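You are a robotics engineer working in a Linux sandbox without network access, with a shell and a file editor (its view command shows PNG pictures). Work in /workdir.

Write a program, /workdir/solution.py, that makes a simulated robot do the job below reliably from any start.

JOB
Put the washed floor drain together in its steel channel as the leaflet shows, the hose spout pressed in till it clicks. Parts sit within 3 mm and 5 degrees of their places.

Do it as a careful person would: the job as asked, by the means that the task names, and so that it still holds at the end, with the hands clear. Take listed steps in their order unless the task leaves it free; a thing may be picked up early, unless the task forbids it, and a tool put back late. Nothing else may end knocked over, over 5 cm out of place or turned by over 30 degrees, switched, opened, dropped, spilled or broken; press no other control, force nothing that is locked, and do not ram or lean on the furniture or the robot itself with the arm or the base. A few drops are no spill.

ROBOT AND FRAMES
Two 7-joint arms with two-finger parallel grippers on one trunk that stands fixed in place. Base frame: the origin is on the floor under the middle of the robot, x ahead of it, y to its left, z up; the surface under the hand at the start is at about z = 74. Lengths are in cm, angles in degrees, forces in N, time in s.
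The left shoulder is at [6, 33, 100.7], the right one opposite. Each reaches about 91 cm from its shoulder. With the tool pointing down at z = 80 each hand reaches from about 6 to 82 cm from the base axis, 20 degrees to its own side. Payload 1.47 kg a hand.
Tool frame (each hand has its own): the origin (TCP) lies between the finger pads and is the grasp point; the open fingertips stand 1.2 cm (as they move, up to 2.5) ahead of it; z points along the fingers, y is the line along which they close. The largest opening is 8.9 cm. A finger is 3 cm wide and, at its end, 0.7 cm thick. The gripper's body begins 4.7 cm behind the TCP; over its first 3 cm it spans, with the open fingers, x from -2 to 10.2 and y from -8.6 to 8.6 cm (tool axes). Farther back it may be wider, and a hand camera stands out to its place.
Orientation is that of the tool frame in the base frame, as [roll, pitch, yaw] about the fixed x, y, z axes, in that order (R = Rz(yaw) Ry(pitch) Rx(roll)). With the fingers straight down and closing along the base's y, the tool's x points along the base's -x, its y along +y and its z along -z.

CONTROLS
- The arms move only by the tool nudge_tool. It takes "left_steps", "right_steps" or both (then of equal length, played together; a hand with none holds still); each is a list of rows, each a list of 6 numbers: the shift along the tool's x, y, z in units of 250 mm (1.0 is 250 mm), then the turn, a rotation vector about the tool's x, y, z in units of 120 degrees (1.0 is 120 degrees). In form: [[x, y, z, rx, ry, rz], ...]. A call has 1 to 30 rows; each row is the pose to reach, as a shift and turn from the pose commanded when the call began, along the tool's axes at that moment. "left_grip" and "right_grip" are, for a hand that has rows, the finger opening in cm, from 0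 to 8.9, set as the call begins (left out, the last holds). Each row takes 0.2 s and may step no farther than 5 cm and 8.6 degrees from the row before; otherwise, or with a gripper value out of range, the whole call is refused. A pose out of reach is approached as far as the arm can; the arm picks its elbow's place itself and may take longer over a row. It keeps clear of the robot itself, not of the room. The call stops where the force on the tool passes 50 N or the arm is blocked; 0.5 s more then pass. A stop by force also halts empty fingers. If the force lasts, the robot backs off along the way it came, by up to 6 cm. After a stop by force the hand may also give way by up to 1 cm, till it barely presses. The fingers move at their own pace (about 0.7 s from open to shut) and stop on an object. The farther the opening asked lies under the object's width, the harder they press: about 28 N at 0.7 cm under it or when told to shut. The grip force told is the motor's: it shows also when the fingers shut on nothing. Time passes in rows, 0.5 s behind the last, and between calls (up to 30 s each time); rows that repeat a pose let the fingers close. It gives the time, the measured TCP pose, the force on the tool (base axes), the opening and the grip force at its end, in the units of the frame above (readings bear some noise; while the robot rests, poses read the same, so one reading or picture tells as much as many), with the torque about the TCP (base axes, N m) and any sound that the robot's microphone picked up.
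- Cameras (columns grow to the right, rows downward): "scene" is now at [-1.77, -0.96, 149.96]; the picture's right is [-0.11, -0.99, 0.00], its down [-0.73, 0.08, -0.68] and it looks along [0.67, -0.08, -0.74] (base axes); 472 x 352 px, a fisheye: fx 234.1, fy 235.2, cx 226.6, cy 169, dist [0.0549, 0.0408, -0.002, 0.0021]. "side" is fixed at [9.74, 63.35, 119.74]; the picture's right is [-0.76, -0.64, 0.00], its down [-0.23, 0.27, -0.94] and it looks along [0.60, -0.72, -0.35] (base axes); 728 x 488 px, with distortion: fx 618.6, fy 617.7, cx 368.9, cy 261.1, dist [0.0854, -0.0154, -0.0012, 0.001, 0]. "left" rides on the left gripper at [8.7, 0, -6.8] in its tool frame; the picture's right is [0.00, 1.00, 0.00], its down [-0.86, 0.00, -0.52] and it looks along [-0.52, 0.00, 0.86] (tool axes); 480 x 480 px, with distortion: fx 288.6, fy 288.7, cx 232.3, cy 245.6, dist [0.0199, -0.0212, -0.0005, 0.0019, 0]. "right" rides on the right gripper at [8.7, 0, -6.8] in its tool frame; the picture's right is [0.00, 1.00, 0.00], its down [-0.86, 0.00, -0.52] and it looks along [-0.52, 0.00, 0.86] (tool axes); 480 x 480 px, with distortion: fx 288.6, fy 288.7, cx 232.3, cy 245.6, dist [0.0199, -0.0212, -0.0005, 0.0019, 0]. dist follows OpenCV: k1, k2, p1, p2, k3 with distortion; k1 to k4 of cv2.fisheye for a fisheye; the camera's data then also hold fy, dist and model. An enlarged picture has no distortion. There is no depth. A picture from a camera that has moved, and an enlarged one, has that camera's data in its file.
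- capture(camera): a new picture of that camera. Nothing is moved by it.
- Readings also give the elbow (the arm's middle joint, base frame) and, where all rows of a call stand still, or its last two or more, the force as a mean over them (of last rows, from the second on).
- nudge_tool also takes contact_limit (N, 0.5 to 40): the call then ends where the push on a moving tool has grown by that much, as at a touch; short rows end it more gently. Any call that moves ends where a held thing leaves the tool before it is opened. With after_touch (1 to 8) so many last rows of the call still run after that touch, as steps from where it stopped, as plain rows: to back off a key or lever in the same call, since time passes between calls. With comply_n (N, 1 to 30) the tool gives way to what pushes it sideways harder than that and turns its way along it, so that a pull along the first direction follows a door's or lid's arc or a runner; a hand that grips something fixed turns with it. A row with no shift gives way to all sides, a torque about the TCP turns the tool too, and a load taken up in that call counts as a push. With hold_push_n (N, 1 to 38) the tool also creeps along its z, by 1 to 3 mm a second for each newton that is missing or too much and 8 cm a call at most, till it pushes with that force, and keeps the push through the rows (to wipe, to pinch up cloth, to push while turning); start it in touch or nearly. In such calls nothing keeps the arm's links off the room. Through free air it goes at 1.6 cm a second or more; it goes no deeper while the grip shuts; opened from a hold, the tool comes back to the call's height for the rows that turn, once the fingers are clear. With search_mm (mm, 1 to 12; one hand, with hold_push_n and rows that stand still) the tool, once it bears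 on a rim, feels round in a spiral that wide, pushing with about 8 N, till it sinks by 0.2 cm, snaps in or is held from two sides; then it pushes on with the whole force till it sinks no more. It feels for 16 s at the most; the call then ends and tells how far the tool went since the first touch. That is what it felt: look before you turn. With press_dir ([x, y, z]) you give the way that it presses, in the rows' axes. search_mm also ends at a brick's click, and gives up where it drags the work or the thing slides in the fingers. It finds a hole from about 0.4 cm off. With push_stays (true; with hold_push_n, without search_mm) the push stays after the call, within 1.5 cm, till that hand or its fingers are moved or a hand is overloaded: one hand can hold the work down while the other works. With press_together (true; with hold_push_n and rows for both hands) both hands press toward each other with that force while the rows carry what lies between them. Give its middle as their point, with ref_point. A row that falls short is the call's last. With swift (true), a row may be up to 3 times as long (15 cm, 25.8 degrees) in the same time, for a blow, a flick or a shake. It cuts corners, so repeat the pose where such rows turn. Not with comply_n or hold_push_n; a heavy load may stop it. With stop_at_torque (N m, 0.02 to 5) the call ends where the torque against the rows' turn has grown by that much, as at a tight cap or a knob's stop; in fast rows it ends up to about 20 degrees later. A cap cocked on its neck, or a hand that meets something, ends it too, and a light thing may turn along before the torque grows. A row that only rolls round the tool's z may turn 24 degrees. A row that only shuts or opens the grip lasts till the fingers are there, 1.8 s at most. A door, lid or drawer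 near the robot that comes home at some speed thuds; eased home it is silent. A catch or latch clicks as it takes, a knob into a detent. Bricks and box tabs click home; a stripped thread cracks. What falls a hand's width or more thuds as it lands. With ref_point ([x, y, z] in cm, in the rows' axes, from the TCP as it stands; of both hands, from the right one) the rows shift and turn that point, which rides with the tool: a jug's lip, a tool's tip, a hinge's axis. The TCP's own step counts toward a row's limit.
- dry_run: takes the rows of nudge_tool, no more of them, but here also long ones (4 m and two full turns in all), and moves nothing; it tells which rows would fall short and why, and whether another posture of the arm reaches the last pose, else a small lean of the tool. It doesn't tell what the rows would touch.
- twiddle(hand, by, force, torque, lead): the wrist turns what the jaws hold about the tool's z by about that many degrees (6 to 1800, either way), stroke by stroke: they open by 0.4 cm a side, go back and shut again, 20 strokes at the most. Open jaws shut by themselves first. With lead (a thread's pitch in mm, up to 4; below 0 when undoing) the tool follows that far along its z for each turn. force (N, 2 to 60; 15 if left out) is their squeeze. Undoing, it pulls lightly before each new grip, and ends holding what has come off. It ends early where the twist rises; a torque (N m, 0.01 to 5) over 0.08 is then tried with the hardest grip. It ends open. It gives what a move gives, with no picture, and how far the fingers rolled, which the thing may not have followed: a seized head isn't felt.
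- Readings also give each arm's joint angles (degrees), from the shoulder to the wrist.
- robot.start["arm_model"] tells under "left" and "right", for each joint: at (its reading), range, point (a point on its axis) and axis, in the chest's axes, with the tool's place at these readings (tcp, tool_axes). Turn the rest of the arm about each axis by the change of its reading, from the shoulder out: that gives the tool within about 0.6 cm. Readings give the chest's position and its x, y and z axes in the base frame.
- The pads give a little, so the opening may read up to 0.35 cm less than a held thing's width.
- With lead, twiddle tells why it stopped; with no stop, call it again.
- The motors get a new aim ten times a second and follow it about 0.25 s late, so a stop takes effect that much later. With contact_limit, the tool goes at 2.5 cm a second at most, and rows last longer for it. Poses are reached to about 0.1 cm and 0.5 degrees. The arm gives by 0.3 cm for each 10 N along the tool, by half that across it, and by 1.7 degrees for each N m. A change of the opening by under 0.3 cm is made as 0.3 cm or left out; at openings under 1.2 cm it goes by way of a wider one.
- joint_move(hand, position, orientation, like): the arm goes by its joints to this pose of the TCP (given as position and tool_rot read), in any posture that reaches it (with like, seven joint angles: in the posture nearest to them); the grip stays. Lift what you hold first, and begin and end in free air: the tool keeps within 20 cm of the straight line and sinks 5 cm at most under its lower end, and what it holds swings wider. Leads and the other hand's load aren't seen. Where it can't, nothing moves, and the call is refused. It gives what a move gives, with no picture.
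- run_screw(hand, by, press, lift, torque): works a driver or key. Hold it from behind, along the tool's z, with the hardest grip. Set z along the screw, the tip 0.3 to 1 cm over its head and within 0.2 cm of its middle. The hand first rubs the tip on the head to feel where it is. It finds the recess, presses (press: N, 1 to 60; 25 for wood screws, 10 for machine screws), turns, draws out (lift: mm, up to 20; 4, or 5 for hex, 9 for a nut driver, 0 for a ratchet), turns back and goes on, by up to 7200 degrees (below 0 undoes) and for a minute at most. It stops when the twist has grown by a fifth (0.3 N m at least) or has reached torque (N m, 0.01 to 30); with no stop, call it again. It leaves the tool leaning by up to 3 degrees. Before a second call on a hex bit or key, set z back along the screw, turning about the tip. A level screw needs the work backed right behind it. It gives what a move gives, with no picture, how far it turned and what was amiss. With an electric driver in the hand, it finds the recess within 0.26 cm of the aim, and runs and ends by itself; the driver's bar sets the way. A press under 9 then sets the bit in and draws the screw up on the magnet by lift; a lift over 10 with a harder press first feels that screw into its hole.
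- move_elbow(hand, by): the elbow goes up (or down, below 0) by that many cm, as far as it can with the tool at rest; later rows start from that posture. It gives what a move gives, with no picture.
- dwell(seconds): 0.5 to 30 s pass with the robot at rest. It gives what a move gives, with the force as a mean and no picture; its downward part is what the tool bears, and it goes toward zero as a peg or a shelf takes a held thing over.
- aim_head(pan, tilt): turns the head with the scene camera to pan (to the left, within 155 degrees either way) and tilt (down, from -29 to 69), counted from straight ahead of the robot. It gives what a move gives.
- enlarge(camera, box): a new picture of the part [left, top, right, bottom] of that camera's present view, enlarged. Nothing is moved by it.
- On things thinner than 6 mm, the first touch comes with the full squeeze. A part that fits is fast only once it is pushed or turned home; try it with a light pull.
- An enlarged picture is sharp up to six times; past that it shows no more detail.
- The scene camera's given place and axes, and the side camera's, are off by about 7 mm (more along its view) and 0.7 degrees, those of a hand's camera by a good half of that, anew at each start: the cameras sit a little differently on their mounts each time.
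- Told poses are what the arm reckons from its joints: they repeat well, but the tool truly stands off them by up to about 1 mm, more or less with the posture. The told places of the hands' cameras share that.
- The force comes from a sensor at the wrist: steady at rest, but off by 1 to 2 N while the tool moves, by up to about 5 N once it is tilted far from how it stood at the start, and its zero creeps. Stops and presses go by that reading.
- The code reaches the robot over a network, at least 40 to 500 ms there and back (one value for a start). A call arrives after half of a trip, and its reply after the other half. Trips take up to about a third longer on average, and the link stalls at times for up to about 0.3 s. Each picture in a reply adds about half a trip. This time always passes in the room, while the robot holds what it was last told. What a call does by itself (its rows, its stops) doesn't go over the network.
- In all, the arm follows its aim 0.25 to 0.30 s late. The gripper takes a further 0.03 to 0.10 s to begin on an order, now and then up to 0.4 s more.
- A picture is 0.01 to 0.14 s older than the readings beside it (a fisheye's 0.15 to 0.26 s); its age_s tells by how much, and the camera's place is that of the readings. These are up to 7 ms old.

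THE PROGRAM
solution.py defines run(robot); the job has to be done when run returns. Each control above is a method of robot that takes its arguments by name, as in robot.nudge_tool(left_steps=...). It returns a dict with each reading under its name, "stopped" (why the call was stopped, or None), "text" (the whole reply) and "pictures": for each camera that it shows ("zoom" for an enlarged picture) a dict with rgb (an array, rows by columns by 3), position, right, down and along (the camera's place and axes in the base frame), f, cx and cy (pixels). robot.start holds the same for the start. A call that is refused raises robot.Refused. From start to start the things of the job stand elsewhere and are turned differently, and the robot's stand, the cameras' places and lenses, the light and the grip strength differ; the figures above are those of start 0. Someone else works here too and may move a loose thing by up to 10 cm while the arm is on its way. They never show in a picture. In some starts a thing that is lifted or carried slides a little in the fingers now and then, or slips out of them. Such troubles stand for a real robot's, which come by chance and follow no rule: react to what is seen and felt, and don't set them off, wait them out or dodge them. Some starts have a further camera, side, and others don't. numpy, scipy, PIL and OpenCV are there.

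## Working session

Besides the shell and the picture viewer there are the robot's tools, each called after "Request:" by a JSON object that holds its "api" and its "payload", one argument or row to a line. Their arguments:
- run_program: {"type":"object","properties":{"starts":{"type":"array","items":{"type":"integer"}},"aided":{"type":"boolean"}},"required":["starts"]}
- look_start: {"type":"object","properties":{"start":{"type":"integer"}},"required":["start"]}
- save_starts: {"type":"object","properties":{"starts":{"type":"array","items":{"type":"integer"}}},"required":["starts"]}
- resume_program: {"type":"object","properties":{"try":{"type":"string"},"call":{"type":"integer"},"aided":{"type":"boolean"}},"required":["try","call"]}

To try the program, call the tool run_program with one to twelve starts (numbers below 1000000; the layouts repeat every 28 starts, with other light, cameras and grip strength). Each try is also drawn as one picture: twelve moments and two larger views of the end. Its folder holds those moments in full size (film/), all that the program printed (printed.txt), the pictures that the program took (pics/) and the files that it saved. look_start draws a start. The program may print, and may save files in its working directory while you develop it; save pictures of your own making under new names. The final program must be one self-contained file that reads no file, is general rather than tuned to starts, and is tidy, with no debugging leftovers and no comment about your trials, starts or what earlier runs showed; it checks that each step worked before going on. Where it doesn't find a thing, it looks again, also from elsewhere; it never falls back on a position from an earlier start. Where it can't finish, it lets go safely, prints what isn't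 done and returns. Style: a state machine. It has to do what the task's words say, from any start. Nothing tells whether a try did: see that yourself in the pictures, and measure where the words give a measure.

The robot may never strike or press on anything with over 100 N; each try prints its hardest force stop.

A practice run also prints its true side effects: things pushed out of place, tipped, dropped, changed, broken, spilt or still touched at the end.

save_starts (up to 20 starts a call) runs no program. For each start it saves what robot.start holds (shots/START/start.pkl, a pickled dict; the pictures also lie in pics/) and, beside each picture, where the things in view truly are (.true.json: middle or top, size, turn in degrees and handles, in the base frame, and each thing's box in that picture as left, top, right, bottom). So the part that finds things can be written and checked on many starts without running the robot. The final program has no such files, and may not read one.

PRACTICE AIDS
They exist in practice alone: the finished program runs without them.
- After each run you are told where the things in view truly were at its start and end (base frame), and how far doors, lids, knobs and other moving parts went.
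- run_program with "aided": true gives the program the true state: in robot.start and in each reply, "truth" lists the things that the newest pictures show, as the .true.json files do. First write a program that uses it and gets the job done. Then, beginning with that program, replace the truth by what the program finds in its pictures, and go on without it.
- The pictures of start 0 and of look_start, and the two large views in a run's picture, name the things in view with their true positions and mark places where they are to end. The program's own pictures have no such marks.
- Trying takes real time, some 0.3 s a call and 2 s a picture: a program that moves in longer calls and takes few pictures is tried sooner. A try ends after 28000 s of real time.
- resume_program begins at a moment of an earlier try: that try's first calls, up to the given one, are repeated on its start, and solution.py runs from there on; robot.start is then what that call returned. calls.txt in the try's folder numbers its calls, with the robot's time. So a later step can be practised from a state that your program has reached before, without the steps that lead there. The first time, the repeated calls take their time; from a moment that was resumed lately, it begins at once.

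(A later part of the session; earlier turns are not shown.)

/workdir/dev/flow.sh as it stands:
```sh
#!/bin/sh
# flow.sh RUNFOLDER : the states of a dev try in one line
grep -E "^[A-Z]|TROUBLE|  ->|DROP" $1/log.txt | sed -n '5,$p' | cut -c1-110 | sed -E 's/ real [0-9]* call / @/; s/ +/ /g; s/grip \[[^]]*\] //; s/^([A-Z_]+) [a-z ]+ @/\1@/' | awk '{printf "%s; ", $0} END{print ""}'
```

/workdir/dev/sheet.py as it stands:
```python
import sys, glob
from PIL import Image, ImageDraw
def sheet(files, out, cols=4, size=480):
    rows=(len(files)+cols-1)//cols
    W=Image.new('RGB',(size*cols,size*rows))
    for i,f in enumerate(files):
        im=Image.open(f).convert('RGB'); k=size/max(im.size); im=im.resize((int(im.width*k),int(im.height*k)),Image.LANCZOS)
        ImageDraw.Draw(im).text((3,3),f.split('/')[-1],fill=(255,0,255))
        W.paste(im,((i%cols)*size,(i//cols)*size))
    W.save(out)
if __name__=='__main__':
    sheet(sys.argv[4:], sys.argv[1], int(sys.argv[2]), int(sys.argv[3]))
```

```bash
cd /workdir; dev/flow.sh runs/067_start55 | cut -c700-3000; grep -n "" runs/067_start55/log.txt | awk -F: '$1>0' | grep -A130 "^[0-9]*:REVIEW" | tail -150 | cut -c1-210
```

```text
; CHECK@261; NEXT_PART@266; FIND@266; PLAN@271;  -> PICK left cost 0.81 lean 8 w 5.4; PICK@271; INSPECT@281;  -> SEAT left cost 0.37 lean 8 w 5.4; SEAT@282; CHECK@294; NEXT_PART@299; FIND@299; PLAN@308;  -> PICK left cost 0.25 lean 0 w 1.4; PICK@308; INSPECT@324;  -> SEAT left cost 0.66 lean 1 w 1.4; SEAT@325; CHECK@336; NEXT_PART@341; FIND@341; PLAN@349;  -> PICK right cost 0.20 lean 0 w 1.4; PICK@349; INSPECT@358;  -> SEAT right cost 0.83 lean 1 w 1.4; SEAT@359; CHECK@379; NEXT_PART@384; REVIEW@384; FIND@390; NEXT_PART@390; FIND@390; CHECK@399; NEXT_PART@404; FIND@404; CHECK@410; NEXT_PART@415;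 REVIEW@415; FIND@420; PLAN@430;  -> PICK right cost 1.15 lean 15 w 4; PICK@430; INSPECT@440;  -> SEAT right cost 0.84 lean 15 w 4; SEAT@441;  TROUBLE the grate does not go in; RECOVER@486;  TROUBLE the channel is not where it was; RECOVER@493;  TROUBLE the channel is not where it was; RECOVER@499;  TROUBLE the channel is not where it was; RECOVER@505;  TROUBLE the channel is not where it was; RECOVER@511;  TROUBLE the channel is not where it was; RECOVER@517;  TROUBLE the channel is not where it was; RECOVER@523;  TROUBLE the channel is not where it was; RECOVER@529;  TROUBLE the channel is not where it was; RECOVER@535;  TROUBLE the channel is not where it was; 
477:    v113  
478:  c402 nudge l n9 t807 [50.47 10.57 96.18] F [-0.5  0.   0. ] w 2.18 0.1 q [ -2  12  33 105 -11  72  11] 
479:  c403 nudge l n9 t809 [49.62  9.93 97.68] F [-0.4  0.3 -0.2] w 2.18 0.0 q [  0  16  38  97 -19  83 -33] 
480:    v114 0.51 0.43 
481:NEXT_PART hair comb real 889 call 404
482:FIND hair comb real 889 call 404
483:  c405 nudge l n7 t812 [32.92 14.45 98.4 ] F [-0.4  0.4  0.2] w 2.18 0.1 q [ -1 -21  35 130   5  81 -31] 
484:  c406 move_ l n0 t813 [32.92 14.45 98.43] F [-0.6 -0.1 -0.3] w 2.18 0.1 q [ 17 -18  19 130   0  81 -25] 
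485:    v115 0.43 0.31 0.48 0.37 0.31 0.51 J1.82 J1.56 J1.84 J1.34 J1.32 J1.80 
486:  c408 nudge l n10 t820 [32.11 15.76 96.66] F [-0.3  0.5  0.2] w 2.18 0.0 q [ 28 -27   7 141  -1  70 -87] 
487:  c409 nudge l n9 t822 [31.3  15.93 95.06] F [-0.4  0.   0.1] w 2.18 0.0 q [  37  -32   -3  149   -2   63 -129] 
488:    v116 0.50 0.49 0.50 0.44 J1.64 J1.89 J1.88 J1.55 
489:CHECK hair comb real 907 call 410
490:  c411 nudge l n3 t825 [30.4  12.49 95.08] F [-0.1  0.2  0. ] w 2.18 0.0 q [  40  -29    0  147    0   62 -125] 
491:    v117  
492:  c413 nudge l n9 t828 [31.61 12.89 96.61] F [-1.  -0.1  0.3] w 2.18 0.0 q [ 28 -22  10 137   1  72 -70] 
493:  c414 nudge l n9 t830 [32.7  13.   97.81] F [-0.6  0.   0.2] w 2.18 0.0 q [ 21 -16  18 129  -1  80 -22] 
494:    v118 0.49 0.49 
495:NEXT_PART hair comb real 913 call 415
496:REVIEW grate real 913 call 415
497:  c416 nudge l n7 t833 [ 42.93   6.4  107.9 ] F [-0.6  0.5 -0.2] w 2.18 0.1 q [ 22   6  19  90 -10  96 -33] 
498:    v119 0.50 0.29 0.51 J1.82 J1.04 J1.81 0.50 
499:  c418 nudge l n12 t838 [ 43.39  11.99 107.4 ] F [-0.4 -0.1  0.1] w 2.18 0.2 q [ 15  -3  12 102   4  89  26] 
500:  c419 nudge l n11 t841 [ 44.32  15.98 107.9 ] F [-0.3 -0.2 -0.1] w 2.18 0.1 q [  8  -9   7 109  16  85  73] 
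501:    v120 0.25 0.33 0.52 J0.79 J1.21 J1.85 0.52 0.51 0.46 0.41 0.40 
502:FIND grate real 924 call 420
503:  c421 nudge l n7 t845 [ 40.73  37.24 109.03] F [-0.3 -0.1  0. ] w 2.18 0.1 q [  1 -30 -11 126   5  79  20] 
504:  c422 nudge l n7 t847 [ 29.99  50.32 107.96] F [-0.3  0.   0. ] w 2.18 0.1 q [ -4 -53 -25 139 -14  77 -20] 
505:  c423 move_ l n0 t849 [ 29.98  50.29 108.  ] F [-0.2  0.   0.2] w 2.18 0.1 q [-35 -46  -6 140   5  75 -40] 
506:  c424 nudge r n8 t851 [ 53.78 -42.86 105.11] F [-0.2 -0.7 -0.2] w 2.18 0.1 q [  9 -12 -29 122  27  55 -66] 
507:  c425 nudge r n8 t854 [ 67.99 -36.84  93.96] F [ 0.2 -0.4 -0.5] w 2.18 0.1 q [   9   20  -25  108   68   50 -104] 
508:    v121 0.49 J1.96 
509:  c427 nudge r n11 t857 [ 70.93 -21.06  90.42] F [-0.2 -0.8 -0.5] w 2.18 0.0 q [  27   35  -25   85   27   55 -112] 
510:  c428 nudge r n11 t860 [75.86 -8.11 89.68] F [-0.7 -0.9 -0.5] w 2.18 0.1 q [  43   51  -29   67   -4   49 -121] 
511:  c429 move_ r n0 t862 [75.85 -8.1  89.68] F [-0.5 -1.  -0.7] w 2.18 0.0 q [  39   50  -22   67  -10   49 -118] 
512:    v122 0.46 J1.97 
513:PLAN grate real 938 call 430
514:  -> PICK right cost 1.15 grip [ 0.13 -0.48  3.27] lean 15 w 4
515:PICK grate real 940 call 430
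516:  c431 nudge r n13 t868 [ 78.35 -13.02  91.08] F [-1.  -0.9 -0.5] w 5.81 0.1 q [ 31  54 -25  54  12  60 -59] 
517:  c432 nudge r n12 t871 [ 79.93 -17.57  90.22] F [-0.4 -0.5 -0.2] w 5.81 0.0 q [ 23  56 -25  51  26  62 -16] 
518:    v123 0.48 
519:  c434 nudge r n20 L6 t876 [ 79.81 -17.66  80.26] F [-0.3 -0.6 -0.2] w 5.81 0.0 q [ 25  62 -25  58  30  50 -19] 
520:    v124 0.40 
521:  c436 nudge r n10 L6 t879 [ 79.67 -17.52  77.25] F [-0.4 -0.5 -0.1] w 5.81 0.0 q [ 24  64 -24  58  30  48 -19] 
522:    v125 0.33 
523:  c438 nudge r n4 t881 [ 79.72 -17.52  77.29] F [-0.1 -0.6 -0.3] w 3.89 23.4 q [ 24  64 -24  58  30  48 -19] 
524:  c439 nudge r n6 L12 t883 [ 79.7  -17.57  79.22] F [-0.3 -0.6 -3.1] w 3.89 23.3 q [ 24  62 -24  59  30  49 -19] 
525:  c440 nudge r n7 t885 [ 79.7  -17.55  90.18] F [-0.2 -0.6 -2.9] w 3.89 23.8 q [ 24  55 -25  52  26  61 -16] 
526:INSPECT grate real 959 call 440
527:  -> SEAT right cost 0.84 grip [-0.06  0.41  3.05] lean 15 w 4
528:    v126 0.51 
529:SEAT grate real 960 call 441
530:  c442 nudge l n10 t889 [ 42.7   30.42 109.22] F [-0.4  0.1  0.3] w 2.18 0.0 q [-11 -23  14 119   1  82 -57] 
531:  c443 nudge l n10 t892 [ 40.13   6.4  107.79] F [-0.8  0.3 -0.1] w 2.18 0.1 q [  8  -4  36 102 -11  88 -60] 
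532:    v127 0.51 J1.81 0.51 
533:  c445 nudge l n10 t896 [ 41.64  10.38 107.21] F [-0.5  0.2  0. ] w 2.18 0.1 q [  1  -7  31 105   0  87 -12] 
534:  c446 nudge l n9 t898 [ 42.93  13.24 107.33] F [-0.1  0.1 -0.2] w 2.18 0.1 q [ -9  -9  31 107  10  86  31] 
535:  c447 nudge l n9 t901 [ 44.25  16.   107.73] F [-0.4 -0.1  0.2] w 2.18 0.1 q [-15 -11  28 109  19  86  70] 
536:    v128 0.27 0.34 0.52 J0.80 J1.11 J1.84 0.52 0.48 
537:  c449 nudge l n7 t905 [ 40.76  37.25 108.51] F [-1.1  0.7  0.6] w 2.18 0.2 q [-21 -29   7 125  12  80  13] 
538:  c450 nudge l n7 t907 [ 29.95  50.28 108.04] F [-0.2  0.   0. ] w 2.18 0.1 q [-22 -48 -14 140  -3  74 -32] 
539:  c451 move_ l n0 t908 [ 29.98  50.28 108.05] F [-0.5  0.4  0.1] w 2.18 0.1 q [-32 -47  -8 140   4  75 -38] 
540:  c452 nudge r n9 t911 [68.49 -3.45 90.61] F [ 0.1 -0.8 -3.6] w 3.89 24.1 q [ 36  39 -19  77  26  55 -36] 
541:  c453 nudge r n9 t913 [54.35  6.6  90.32] F [ 0.  -0.2 -3. ] w 3.89 23.2 q [ 47  26 -13  97  23  48 -50] 
542:  c454 nudge r n9 t916 [41.17 11.   90.07] F [ 0.2 -0.3 -2.7] w 3.89 23.6 q [ 53  15  -5 113  19  44 -60] 
543:    v129 0.54 
544:  c456 nudge r n5 L5 t919 [41.18 11.   88.25] F [ 0.1 -0.5 -2.7] w 3.89 23.2 q [ 53  17  -5 113  19  42 -61] 
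545:    v130 0.54 
546:  c458 nudge r n14 L4.5 t922 [41.11 10.99 87.77] F [-0.3 -0.4 -1.5] w 3.89 23.3 q [ 52  17  -4 113  19  41 -62] row 7 (right hand): TOUCH; the commanded pose now lies on the row's line, as far along as 
547:  c459 nudge r n10 L11 t924 [41.04 11.12 87.53] F [ 0.6  2.6 -3.2] w 3.85 23.1 q [ 52  18  -4 114  20  41 -62] row 7 (right hand): TOUCH; the commanded pose now lies on the row's line, as far along as 
548:  c460 nudge r n2 t925 [41.15 10.95 88.35] F [ 0.  -0.4 -3.1] w 3.85 23.3 q [ 52  16  -4 114  20  41 -62] 
549:    v131 0.54 
550:  c462 nudge r n1 L5 t927 [41.06 10.83 88.34] F [ 0.1 -0.3 -2.7] w 3.85 22.9 q [ 52  16  -4 114  20  42 -63] 
551:    v132 0.54 
552:  c464 nudge r n2 t930 [41.19 10.81 88.25] F [ 0.3 -0.3 -2.9] w 3.85 23.8 q [ 51  16  -4 114  21  41 -64] 
553:  c465 nudge r n14 L4.5 t932 [41.12 10.79 87.77] F [-0.2 -0.3 -2.6] w 3.85 23.1 q [ 51  17  -3 114  21  41 -65] row 7 (right hand): TOUCH; the commanded pose now lies on the row's line, as far along as 
554:  c466 nudge r n10 L11 t934 [41.13 10.83 87.73] F [ 0.  -0.5 -2.2] w 3.85 23.0 q [ 51  17  -3 114  21  41 -64] row 6 (right hand): TOUCH; the commanded pose now lies on the row's line, as far along as 
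555:  c467 nudge r n2 t935 [41.18 10.8  88.25] F [ 0.1 -0.2 -3. ] w 3.85 23.1 q [ 51  16  -3 114  20  41 -64] 
556:    v133 0.54 
557:  c469 nudge r n2 L5 t937 [41.15 11.03 88.28] F [-0.1 -0.4 -3.2] w 3.85 23.4 q [ 50  16  -2 115  24  39 -67] 
558:    v134 0.53 
559:  c471 nudge r n14 L4.5 t940 [41.17 11.06 87.78] F [-0.6  0.2 -2.4] w 3.89 23.6 q [ 50  16  -2 116  24  38 -67] row 7 (right hand): TOUCH; the commanded pose now lies on the row's line, as far along as 
560:  c472 nudge r n10 L11 t942 [41.16 11.05 87.52] F [-1.6  0.1 -1.7] w 3.89 24.1 q [ 50  16  -2 116  24  37 -67] row 7 (right hand): TOUCH; the commanded pose now lies on the row's line, as far along as 
561:  c473 nudge r n2 t944 [41.22 11.   88.29] F [ 0.1 -0.3 -2.9] w 3.89 23.0 q [ 49  16  -2 115  24  39 -68] 
562:    v135 0.52 
563:  c475 nudge r n1 L5 t946 [41.01 10.88 88.35] F [ 0.1 -0.3 -2.9] w 3.89 23.6 q [ 49  16  -2 116  24  39 -68] 
564:    v136 0.52 
565:  c477 nudge r n14 L4.5 t949 [41.01 10.91 87.92] F [ 0.3 -0.1 -1.7] w 3.89 23.2 q [ 49  16  -1 116  25  39 -68] row 6 (right hand): TOUCH; the commanded pose now lies on the row's line, as far along as 
566:  c478 nudge r n11 L11 t951 [41.07 10.85 87.81] F [ 0.1 -0.4 -2.6] w 3.89 22.8 q [ 48  16  -1 115  25  39 -68] row 6 (right hand): TOUCH; the commanded pose now lies on the row's line, as far along as 
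567:  c479 nudge r n2 t952 [41.01 10.89 88.43] F [ 0.2 -0.3 -3.1] w 3.89 23.1 q [ 48  16  -1 116  25  39 -69] 
568:    v137 0.52 
569:  c481 nudge r n1 L5 t954 [41.25 10.71 88.28] F [ 0.2 -0.1 -3. ] w 3.89 23.5 q [ 48  16  -1 116  26  39 -69] 
570:    v138 0.52 
571:  c483 nudge r n2 t956 [41.3  10.86 88.31] F [ 0.1 -0.4 -3.1] w 3.89 23.5 q [ 48  16  -1 116  26  38 -70] 
572:  c484 nudge r n14 L4.5 t958 [41.33 10.78 87.98] F [ 0.1 -0.2 -1.9] w 3.89 23.3 q [ 48  16  -1 116  26  38 -70] row 6 (right hand): TOUCH; the commanded pose now lies on the row's line, as far along as 
573:  c485 nudge r n12 L11 t960 [41.32 10.8  87.94] F [ 0.  -0.3 -2.5] w 3.89 23.6 q [ 48  16  -1 116  25  38 -69] row 6 (right hand): TOUCH; the commanded pose now lies on the row's line, as far along as 
574:  c486 nudge r n2 t961 [41.36 10.83 88.32] F [ 0.2 -0.3 -3.3] w 3.89 23.5 q [ 48  16   0 116  26  38 -70] 
575:  TROUBLE the grate does not go in
576:RECOVER grate real 1093 call 486
577:  c487 nudge r n2 t962 [41.35 10.83 89.36] F [ 0.  -0.3 -3.2] w 3.89 22.7 q [ 48  15  -1 115  25  40 -69] 
578:  c488 nudge r n12 t967 [ 35.62  14.13 101.42] F [-0.2 -0.5 -3.2] w 3.89 23.4 q [ 51   9   5 101   4  62 -91] 
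579:  c489 nudge r n11 t970 [ 32.51  11.22 114.62] F [-0.5 -0.7 -3.4] w 3.89 23.9 q [  55    3   10   86  -14   84 -114] 
580:    v139 0.42 J1.23 0.42 
581:  c491 nudge r n13 t975 [ 39.48   2.42 104.04] F [-0.1  0.  -3.1] w 3.89 23.2 q [  39    1   -2  106   24   75 -112] 
582:  c492 nudge r n12 t978 [ 46.18  -5.24 100.65] F [ 0.6  0.2 -3.2] w 3.89 23.4 q [  28    0  -12  119   49   69 -111] 
583:  TROUBLE the channel is not where it was
584:    v140 0.48 J0.99 0.48 0.31 
585:RECOVER grate real 1117 call 493
586:  c494 nudge r n12 t984 [ 38.75   3.54 104.84] F [ 0.4 -0.1 -3.1] w 3.89 23.3 q [  39    2    0  103   19   77 -112] 
587:  c495 nudge r n12 t987 [ 32.45  11.32 114.74] F [-0.3 -0.8 -3.7] w 3.89 23.5 q [  53    3   13   86  -15   84 -114] 
588:    v141 0.41 J1.24 0.41 
589:  c497 nudge r n13 t992 [ 39.5    2.34 103.91] F [-0.2 -0.2 -3. ] w 3.89 23.1 q [  36    1    0  106   24   75 -112] 
590:  c498 nudge r n12 t995 [ 46.16  -5.35 100.66] F [ 0.3  0.2 -3.1] w 3.89 23.6 q [  25    0   -9  119   49   70 -111] 
591:  TROUBLE the channel is not where it was
592:    v142 0.47 J0.98 0.48 0.31 
593:RECOVER grate real 1142 call 499
594:  c500 nudge r n13 t1001 [ 38.19   4.13 105.32] F [-0.4 -0.1 -2.9] w 3.89 23.0 q [  38    2    4  102   17   77 -112] 
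595:  c501 nudge r n12 t1004 [ 32.56  11.22 114.77] F [-0.5 -0.6 -3.6] w 3.89 23.1 q [  50    3   16   86  -15   85 -113] 
596:    v143 0.41 J1.23 0.41 
597:  c503 nudge r n12 t1009 [ 39.23   2.74 104.28] F [ 0.   0.  -2.9] w 3.89 22.7 q [  34    1    3  105   21   76 -112] 
598:  c504 nudge r n12 t1012 [ 46.12  -5.34 100.71] F [ 0.6  0.3 -3.1] w 3.89 23.3 q [  23    0   -7  120   50   69 -111] 
599:  TROUBLE the channel is not where it was
600:    v144 0.28 0.48 J0.59 J0.96 0.48 0.31 
601:RECOVER grate real 1166 call 505
602:  c506 nudge r n13 t1018 [ 38.15   4.14 105.29] F [ 0.1  0.  -3.1] w 3.89 23.3 q [  36    2    6  102   17   77 -112] 
603:  c507 nudge r n12 t1021 [ 32.5   11.28 114.84] F [-0.7 -0.5 -3.5] w 3.89 23.1 q [  48    4   18   85  -15   86 -113] 
604:    v145 0.41 J1.26 0.41 
605:  c509 nudge r n13 t1026 [ 39.66   2.37 103.85] F [-0.1  0.1 -2.8] w 3.89 22.8 q [  32    2    4  106   24   76 -112] 
606:  c510 nudge r n12 t1029 [ 46.14  -5.36 100.82] F [ 0.6  0.3 -3.2] w 3.89 23.9 q [  21    0   -5  119   49   69 -111] 
607:  TROUBLE the channel is not where it was
608:    v146 0.29 0.47 J0.57 J0.97 0.47 0.30 
609:RECOVER grate real 1190 call 511
610:  c512 nudge r n13 t1035 [ 38.19   4.05 105.38] F [-0.1  0.  -2.7] w 3.89 23.6 q [  34    2    8  102   16   77 -112] 
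611:  c513 nudge r n12 t1038 [ 32.52  11.29 114.82] F [-0.5 -0.7 -3.4] w 3.89 23.2 q [  46    3   20   86  -15   85 -113] 
612:    v147 0.41 J1.23 0.41 
613:  c515 nudge r n13 t1043 [ 39.53   2.25 103.89] F [-0.1  0.5 -2.9] w 3.89 22.8 q [  30    1    6  106   24   75 -112] 
614:  c516 nudge r n12 t1046 [ 46.23  -5.31 100.79] F [ 0.5  0.3 -3. ] w 3.89 23.0 q [  19    0   -3  119   49   69 -111] 
615:  TROUBLE the channel is not where it was
616:    v148 0.48 J0.98 0.48 0.31 
617:RECOVER grate real 1214 call 517
618:  c518 nudge r n12 t1052 [ 38.69   3.54 104.97] F [ 0.  -0.1 -3. ] w 3.89 23.2 q [  31    2    9  103   19   76 -112] 
619:  c519 nudge r n12 t1055 [ 32.58  11.17 114.85] F [-0.6 -0.4 -3.4] w 3.89 23.6 q [  45    3   22   86  -15   85 -113] 
620:    v149 0.41 J1.23 0.41 
621:  c521 nudge r n12 t1060 [ 39.17   2.85 104.26] F [ 0.1 -0.1 -2.5] w 3.89 23.1 q [  29    1    9  105   22   76 -112] 
622:  c522 nudge r n12 t1063 [ 46.08  -5.38 100.83] F [ 0.5  0.2 -3. ] w 3.89 23.0 q [  18    0   -2  119   49   69 -110] 
623:  TROUBLE the channel is not where it was
624:    v150 0.48 J1.00 0.48 0.31 
625:RECOVER grate real 1235 call 523
626:  c524 nudge r n13 t1068 [ 38.16   4.16 105.57] F [-0.2 -0.1 -2.9] w 3.89 23.2 q [  30    1   12  102   16   77 -112] 
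```

```bash
cd /workdir; R=runs/067_start55; python dev/sheet.py /tmp/a.png 3 520 $R/v11{2,4,8}.jpg $R/v120.jpg $R/v12{7,8}.jpg $R/v130.jpg $R/v139.jpg $R/v140.jpg; grep -n "" $R/log.txt | sed -n 395,476p | cut -c1-200
```

```text
395:    v92 0.65 0.23 
396:  c336 nudge l n3 t674 [49.59 10.1  89.68] F [-0.5  0.2  0.2] w 2.18 0.1 q [  7   9  21 118  -3  53 -70] 
397:CHECK hair comb real 765 call 336
398:  c337 nudge l n10 t676 [51.25  8.58 94.88] F [-0.2  0.7  0.2] w 2.18 0.1 q [ 12  10  17 109  -3  62 -14] 
399:    v93  
400:  c339 nudge l n9 t679 [49.26  8.92 94.84] F [-0.4  0.1  0.1] w 2.18 0.1 q [  9   6  21 113  -3  61 -71] 
401:  c340 nudge l n9 t682 [47.64  9.   95.01] F [-0.3  0.2  0.3] w 2.18 0.0 q [   8    3   23  116   -2   61 -118] 
402:    v94 0.51 0.43 
403:NEXT_PART hair comb real 773 call 341
404:FIND hair comb real 773 call 341
405:  c342 nudge l n13 t686 [ 44.27  37.62 103.66] F [-0.8  0.1  0.2] w 2.18 0.1 q [-12 -22   4 129   2  68 -78] 
406:  c343 nudge l n13 t690 [ 30.01  50.21 108.01] F [-0.3  0.2  0.3] w 2.18 0.0 q [-36 -46  -5 140   6  75 -40] 
407:  c344 nudge r n8 t693 [ 51.93 -46.22 101.85] F [-0.5 -0.5  0. ] w 8.88 0.1 q [-14   0   1 108  -8  72 -47] 
408:  c345 nudge r n8 t696 [ 62.22 -36.47  90.17] F [-0.5 -0.3  0.1] w 8.88 0.1 q [ -4  28   7  90 -17  72 -51] 
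409:    v95 0.46 0.26 0.23 J2.21 J1.54 J1.67 
410:  c347 nudge r n10 t700 [ 61.76 -36.92  89.9 ] F [-0.1 -0.8  0.3] w 8.88 0.1 q [-4 29  0 87  0 75 -2] 
411:  c348 nudge r n9 t702 [ 62.12 -37.07  90.31] F [-0.2 -0.1  0.3] w 8.88 0.1 q [-4 31 -5 84 12 77 33] 
412:    v96 0.33 0.16 0.24 J2.03 J1.36 J1.32 
413:PLAN hair comb real 788 call 349
414:  -> PICK right cost 0.20 grip [-0.   0.   3.2] lean 0 w 1.4
415:PICK hair comb real 788 call 349
416:  c350 nudge r n12 t706 [ 61.9  -36.75  90.05] F [-0.4 -0.2 -0.1] w 3.26 0.1 q [ -6  21   3 101  -1  58 -23] 
417:    v97 0.63 
418:  c352 nudge r n20 L6 t711 [ 61.72 -36.83  80.33] F [-0.2 -0.5  0.1] w 3.26 0.1 q [ -6  29   2 107  -2  45 -23] 
419:    v98 0.62 
420:  c354 nudge r n11 L6 t714 [ 61.68 -36.65  77.31] F [-0.3 -0.3  0.4] w 3.26 0.1 q [ -6  32   2 108  -2  40 -22] 
421:    v99 0.58 
422:  c356 nudge r n4 t717 [ 61.69 -36.66  77.34] F [-0.4 -0.4  0.5] w 1.41 23.6 q [ -6  32   2 108  -2  40 -22] 
423:  c357 nudge r n6 L12 t719 [ 61.63 -36.64  79.32] F [-0.4 -0.4  0. ] w 1.41 23.8 q [ -6  29   2 108  -2  43 -22] 
424:  c358 nudge r n7 t721 [ 61.62 -36.75  89.99] F [-0.3 -0.5 -0.1] w 1.41 24.1 q [ -6  20   3 103  -1  57 -22] 
425:INSPECT hair comb real 802 call 358
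426:  -> SEAT right cost 0.83 grip [ 0.03 -0.03  3.31] lean 1 w 1.4
427:    v100 0.58 
428:SEAT hair comb real 803 call 359
429:  c360 nudge r n12 t724 [ 57.48 -14.78  90.12] F [-0.2 -0.4 -0.2] w 1.41 23.4 q [  8  18  13 105  -5  56 -20] 
430:  c361 nudge r n11 t727 [46.8   1.96 90.06] F [-0.2 -0.7 -0.2] w 1.41 23.2 q [ 20  17  22 108  -8  55 -17] 
431:  c362 nudge r n11 t730 [32.52 12.73 90.14] F [-0.1 -0.3 -0.1] w 1.41 23.0 q [ 31  16  31 110 -10  55 -16] 
432:    v101 0.53 0.59 
433:    v102  
434:  c365 nudge r n4 L5 t733 [32.45 13.04 88.75] F [-0.3 -0.2  0. ] w 1.41 23.0 q [ 32  18  30 111 -11  53 -13] 
435:    v103 0.61 
436:  c367 nudge r n2 t734 [32.49 13.18 88.97] F [-0.4 -0.3 -0.2] w 1.41 23.5 q [ 32  19  31 110 -11  55 -13] 
437:  c368 nudge r n16 L4.5 t737 [32.52 13.1  87.76] F [-0.6 -1.1  0.4] w 1.41 23.5 q [ 32  20  30 110 -11  53 -13] row 11 (right hand): TOUCH; the commanded pose now lies on the row's line, as far al
438:  c369 nudge r n23 L11 t740 [32.47 13.07 87.21] F [-0.3 -0.5  0. ] w 1.41 23.5 q [ 32  20  30 111 -12  52 -12] row 8 (right hand): TOUCH; the commanded pose now lies on the row's line, as far alon
439:  c370 nudge r n2 t741 [32.5  13.15 88.95] F [-0.3 -0.3 -0.1] w 1.41 23.3 q [ 32  18  30 110 -11  55 -13] 
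440:    v104 0.58 
441:  c372 nudge r n3 L5 t743 [32.51 13.14 88.72] F [-0.4 -0.4 -0.1] w 1.41 23.7 q [ 34  22  30 105 -13  61 -11] 
442:    v105 0.56 
443:  c374 nudge r n2 t744 [32.55 13.24 88.91] F [-0.5 -0.4 -0.1] w 1.41 23.4 q [ 35  23  30 102 -13  63 -11] 
444:  c375 nudge r n30 L4.5 t751 [32.43 13.24 84.77] F [-0.9 -0.5  0.6] w 1.41 23.7 q [ 35  26  28 105 -15  58 -10] row 30 (right hand): TOUCH; the commanded pose now lies on the row's line, as far al
445:  c376 nudge r n4 t753 [32.45 13.24 84.77] F [-0.3 -0.4  0.1] w 2.18 0.2 q [ 35  26  28 105 -15  58 -10] 
446:  c377 nudge r n3 t754 [32.5  13.17 87.81] F [-0.5 -0.6  0.1] w 2.18 0.0 q [ 35  24  29 104 -14  62 -11] 
447:    v106 0.59 0.24 
448:  c379 nudge r n3 t756 [32.54 13.21 90.1 ] F [-0.4 -0.4 -0.1] w 2.18 0.1 q [ 35  22  30 102 -12  65 -11] 
449:CHECK hair comb real 844 call 379
450:  c380 nudge r n12 t759 [34.65 13.57 94.83] F [-0.3 -0.4 -0.1] w 2.18 0.0 q [ 40  16  21 100  -7  64  48] 
451:    v107  
452:  c382 nudge r n9 t762 [33.54 13.27 95.93] F [-0.9 -0.5  0.3] w 2.18 0.2 q [ 39  20  28  95 -16  74  -2] 
453:  c383 nudge r n9 t764 [32.52 13.06 97.69] F [-0.7 -0.5 -0.2] w 2.18 0.2 q [ 38  21  33  90 -23  82 -44] 
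454:    v108 0.39 0.36 
455:NEXT_PART hair comb real 852 call 384
456:REVIEW grate real 852 call 384
457:  c385 nudge r n7 t768 [ 41.66  18.79 105.19] F [-0.4 -0.5  0. ] w 2.18 0.0 q [ 41  37  28  54 -16  92 -27] 
458:    v109 0.22 0.40 J0.87 J1.69 0.41 
459:  c387 nudge r n10 t772 [ 41.34  15.15 106.19] F [-0.3 -0.4 -0.1] w 2.18 0.2 q [39 26 19 69 -6 85 30] 
460:  c388 nudge r n9 t774 [ 42.14  10.69 107.14] F [ 0.1 -0.2  0.5] w 2.18 0.1 q [37 14 12 83  4 78 76] 
461:  c389 nudge r n9 t777 [ 43.07   6.38 108.22] F [-0.1  0.   0.2] w 2.18 0.1 q [ 34   6   7  93  13  74 113] 
462:    v110 0.30 0.45 0.44 J0.98 J1.74 J1.74 0.46 0.41 0.40 0.43 0.31 
463:FIND grate real 863 call 390
464:NEXT_PART grate real 863 call 390
465:FIND hair comb real 863 call 390
466:  c391 nudge r n11 t782 [ 47.85 -26.27 110.89] F [-0.4 -0.3  0.1] w 2.18 0.0 q [ 17 -18 -11 115   7  74  46] 
467:  c392 nudge r n11 t785 [ 30.15 -50.11 108.08] F [-0.3 -0.4 -0.1] w 2.18 0.0 q [  8 -57 -30 138 -22  80 -12] 
468:  c393 move_ r n0 t786 [ 30.15 -50.06 108.08] F [-0.4 -1.2  0. ] w 2.18 0.1 q [-19 -48 -15 140  -4  75 -31] 
469:  c394 nudge l n9 t789 [ 48.62  32.24 103.57] F [-0.3  0.   0.1] w 2.18 0.1 q [-18 -14  16 121   7  68 -31] 
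470:  c395 nudge l n9 t791 [51.09 10.04 95.91] F [-0.5 -0.2  0.1] w 2.18 0.0 q [ -3   8  31 110  -5  63 -15] 
471:    v111 0.30 0.44 0.45 0.29 0.26 0.49 J1.58 J1.65 J1.73 J1.31 J1.22 J1.70 
472:  c397 nudge l n11 t797 [50.65 10.99 95.45] F [-0.3  0.2  0.1] w 2.18 0.1 q [  2   7  26 112  -4  63  52] 
473:  c398 nudge l n10 t800 [50.63 11.34 95.64] F [-0.2  0.1  0.1] w 2.18 0.0 q [  4   6  22 112  -3  63 103] 
474:    v112 0.32 0.51 0.42 0.25 J1.64 J1.90 J1.87 J1.14 
475:CHECK hair comb real 882 call 399
476:  c400 nudge l n9 t804 [51.37 11.2  95.03] F [-0.3  0.3  0.1] w 2.18 0.2 q [  3   8  24 111  -4  62  58] 
```

View /tmp/a.png

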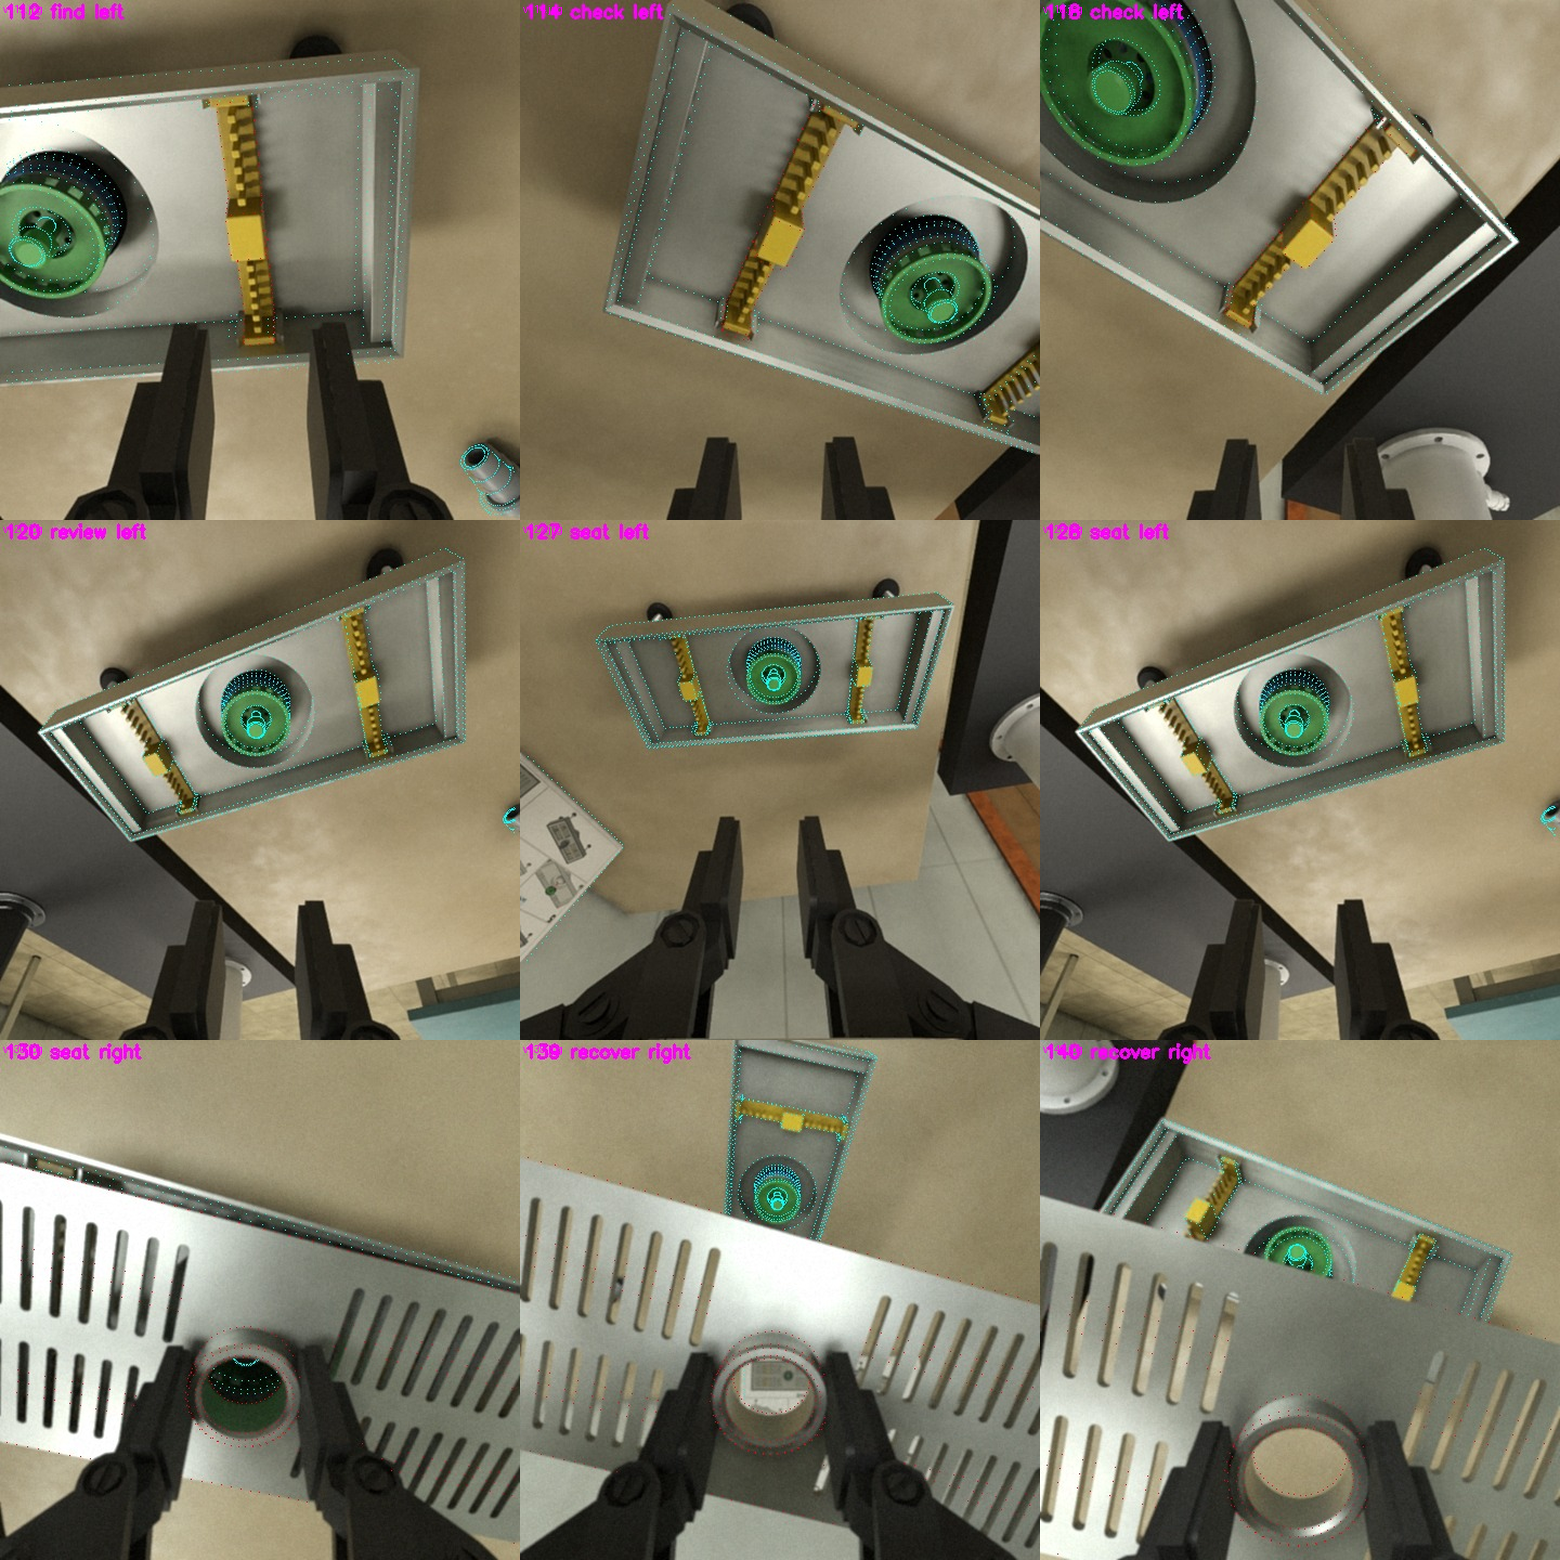

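```bash
cd /workdir; R=runs/067_start55; grep -v "  c[0-9]" $R/log.txt | head -40 | cut -c1-260; grep -h "  table" runs/067_*/log.txt | cut -c1-250; python dev/sheet.py /tmp/a.png 5 380 $R/v00[2-9].jpg $R/v01[0-1].jpg
```

```text
PREPARE  real 0 call 0
SURVEY  real 5 call 4
    v0 0.72 J2.03 
    v1 0.44 0.25 J1.06 J0.75 0.20 J0.63 
SURVEY  real 24 call 19
    v2 0.73 J2.03 
    v3 0.13 0.19 J0.57 J0.94 0.49 J0.80 
SURVEY  real 43 call 30
    v4 0.75 J1.89 
    v5 0.24 0.25 
SURVEY  real 63 call 42
    v6 0.72 J2.04 
    v7 0.22 0.20 J0.89 J0.80 0.12 J0.71 
SURVEY  real 86 call 54
    v8 0.73 J2.03 
    v9 0.56 0.21 J1.74 J0.72 0.46 0.18 0.32 0.32 J1.77 J0.77 
CALIBRATE  real 126 call 71
    v10 0.46 0.41 0.46 J2.22 J2.08 J2.22 0.47 
    v11 0.47 0.34 0.48 J2.02 J1.67 J2.02 0.48 
    v12 0.33 0.32 0.49 J1.80 J1.61 J2.16 0.50 
    v13 0.14 0.42 0.46 J0.68 J1.76 J1.97 0.47 
    v14 0.49 0.49 0.49 J2.02 J2.02 J2.02 0.49 0.45 
    v15 0.26 0.35 0.54 J1.11 J1.97 J2.18 0.54 
    v16 0.53 0.53 0.53 J2.19 J2.19 J2.19 0.53 
    v17 0.52 0.34 0.52 J1.97 J1.32 J1.97 0.52 
    v18 0.36 0.30 0.55 J1.65 J1.55 J2.18 0.55 
  table 73.99321562638708 [('left', array([0.01, 0.32, 0.14]), array([-0.02,  0.36, -0.07]), array([ 0.12, -0.29,  0.05])), ('right', array([0.47, 0.06, 0.75]), array([-0.44, -0.3 ,  1.47]), array([0., 0., 0.]))]
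    v19 0.26 0.53 0.52 J1.07 J2.02 J2.02 0.52 0.53 
TAKE_STOCK  real 245 call 105
    v20 J1.48 J0.84 0.21 0.23 0.35 0.21 0.10 0.26 0.25 0.25 J1.03 J1.10 J1.58 J0.88 
    v21 0.47 0.39 0.25 0.15 J2.35 J1.83 J1.10 J0.69 0.12 0.24 0.16 J0.71 J1.01 J0.85 
NEXT_PART  real 329 call 114
FIND seal real 329 call 114
    v22 0.63 0.21 0.25 0.63 0.15 0.18 J2.48 J1.66 J1.79 J2.48 J1.39 J1.73 
    v23 0.44 0.44 0.24 0.23 J2.50 J2.50 J1.86 J1.86 
PLAN seal real 344 call 122
  -> PICK left cost 0.64 grip [0.   2.18 3.4 ] lean 0 w 1.4
PICK seal real 348 call 122
    v24 0.69 
    v25 0.64 
  table 73.99321562638708 [('left', array([0.01, 0.32, 0.14]), array([-0.02,  0.36, -0.07]), array([ 0.12, -0.29,  0.05])), ('right', array([0.47, 0.06, 0.75]), array([-0.44, -0.3 ,  1.47]), array([0., 0., 0.]))]
  table 73.94049430931334 [('left', array([-0.35,  0.18,  0.56]), array([-0.04,  0.04, -0.08]), array([-0.02,  0.1 , -0.01])), ('right', array([ 0.65, -0.37, -0.75]), array([0.23, 0.34, 0.01]), array([0., 0., 0.]))]
  table 73.97272587884281 [('left', array([-0.23,  0.27, -0.17]), array([-0.37, -0.21,  0.75]), array([0.09, 0.13, 0.08])), ('right', array([ 0.4 , -0.25, -0.32]), array([-0.18, -0.2 ,  0.65]), array([0., 0., 0.]))]
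  table 73.96384005647919 [('left', array([ 0.03, -0.01,  0.28]), array([-0.01,  0.  ,  0.57]), array([-0.01, -0.01, -0.08])), ('right', array([-0.14,  0.38, -0.38]), array([-0.23, -0.04,  0.01]), array([0., 0., 0.]))]
  table 73.9848881291759 [('left', array([0.4 , 0.05, 0.15]), array([-0.05,  0.07, -0.59]), array([ 0.08, -0.03, -0.05])), ('right', array([ 0.63, -0.25,  0.11]), array([-0.05,  0.51,  0.29]), array([0., 0., 0.]))]
  table 74.00991104837259 [('left', array([-0.03,  0.22, -0.69]), array([-0.2 ,  0.02, -0.06]), array([-0.02, -0.1 ,  0.13])), ('right', array([ 0.3 ,  0.23, -0.32]), array([ 0.23, -0.21,  0.18]), array([0., 0., 0.]))]
  table 73.95272951263415 [('left', array([ 0.53,  0.19, -0.37]), array([-0.32,  0.13,  0.36]), array([ 0.02, -0.15, -0.03])), ('right', array([-0.1 ,  0.16, -0.19]), array([ 0.18, -0.1 , -0.24]), array([0., 0., 0.]))]
  table 73.89432577361352 [('left', array([ 0.15, -0.19, -0.44]), array([-0.22,  0.12, -0.09]), array([-0.04,  0.02, -0.15])), ('right', array([-0.14, -0.39,  0.53]), array([ 0.11,  0.25, -0.38]), array([0., 0., 0.]))]
  table 74.05298166861316 [('left', array([ 0.39, -0.19,  0.22]), array([ 0.26,  0.13, -0.24]), array([ 0.01, -0.04,  0.08])), ('right', array([-0.24,  0.04, -0.45]), array([-0.19, -0.39,  0.45]), array([0., 0., 0.]))]
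  table 73.95635272993653 [('left', array([ 0.2 ,  0.06, -0.25]), array([ 0.28, -0.13,  0.16]), array([ 0.02, -0.05, -0.06])), ('right', array([-0.55,  0.22, -0.28]), array([ 0.1, -0.1,  0.4]), array([0., 0., 0.]))]
  table 73.96279957719587 [('left', array([-0.1 ,  0.18,  0.08]), array([ 0.22, -0.24, -0.16]), array([ 0.05, -0.08,  0.05])), ('right', array([0.4 , 0.31, 0.17]), array([ 0.11, -0.21,  0.71]), array([0., 0., 0.]))]
  table 74.0238666844796 [('left', array([ 0.58, -0.24,  0.14]), array([-0.07,  0.01, -0.01]), array([-0.06,  0.13,  0.01])), ('right', array([ 0.1 , -0.15, -0.05]), array([ 0.16, -0.25, -0.46]), array([0., 0., 0.]))]
```

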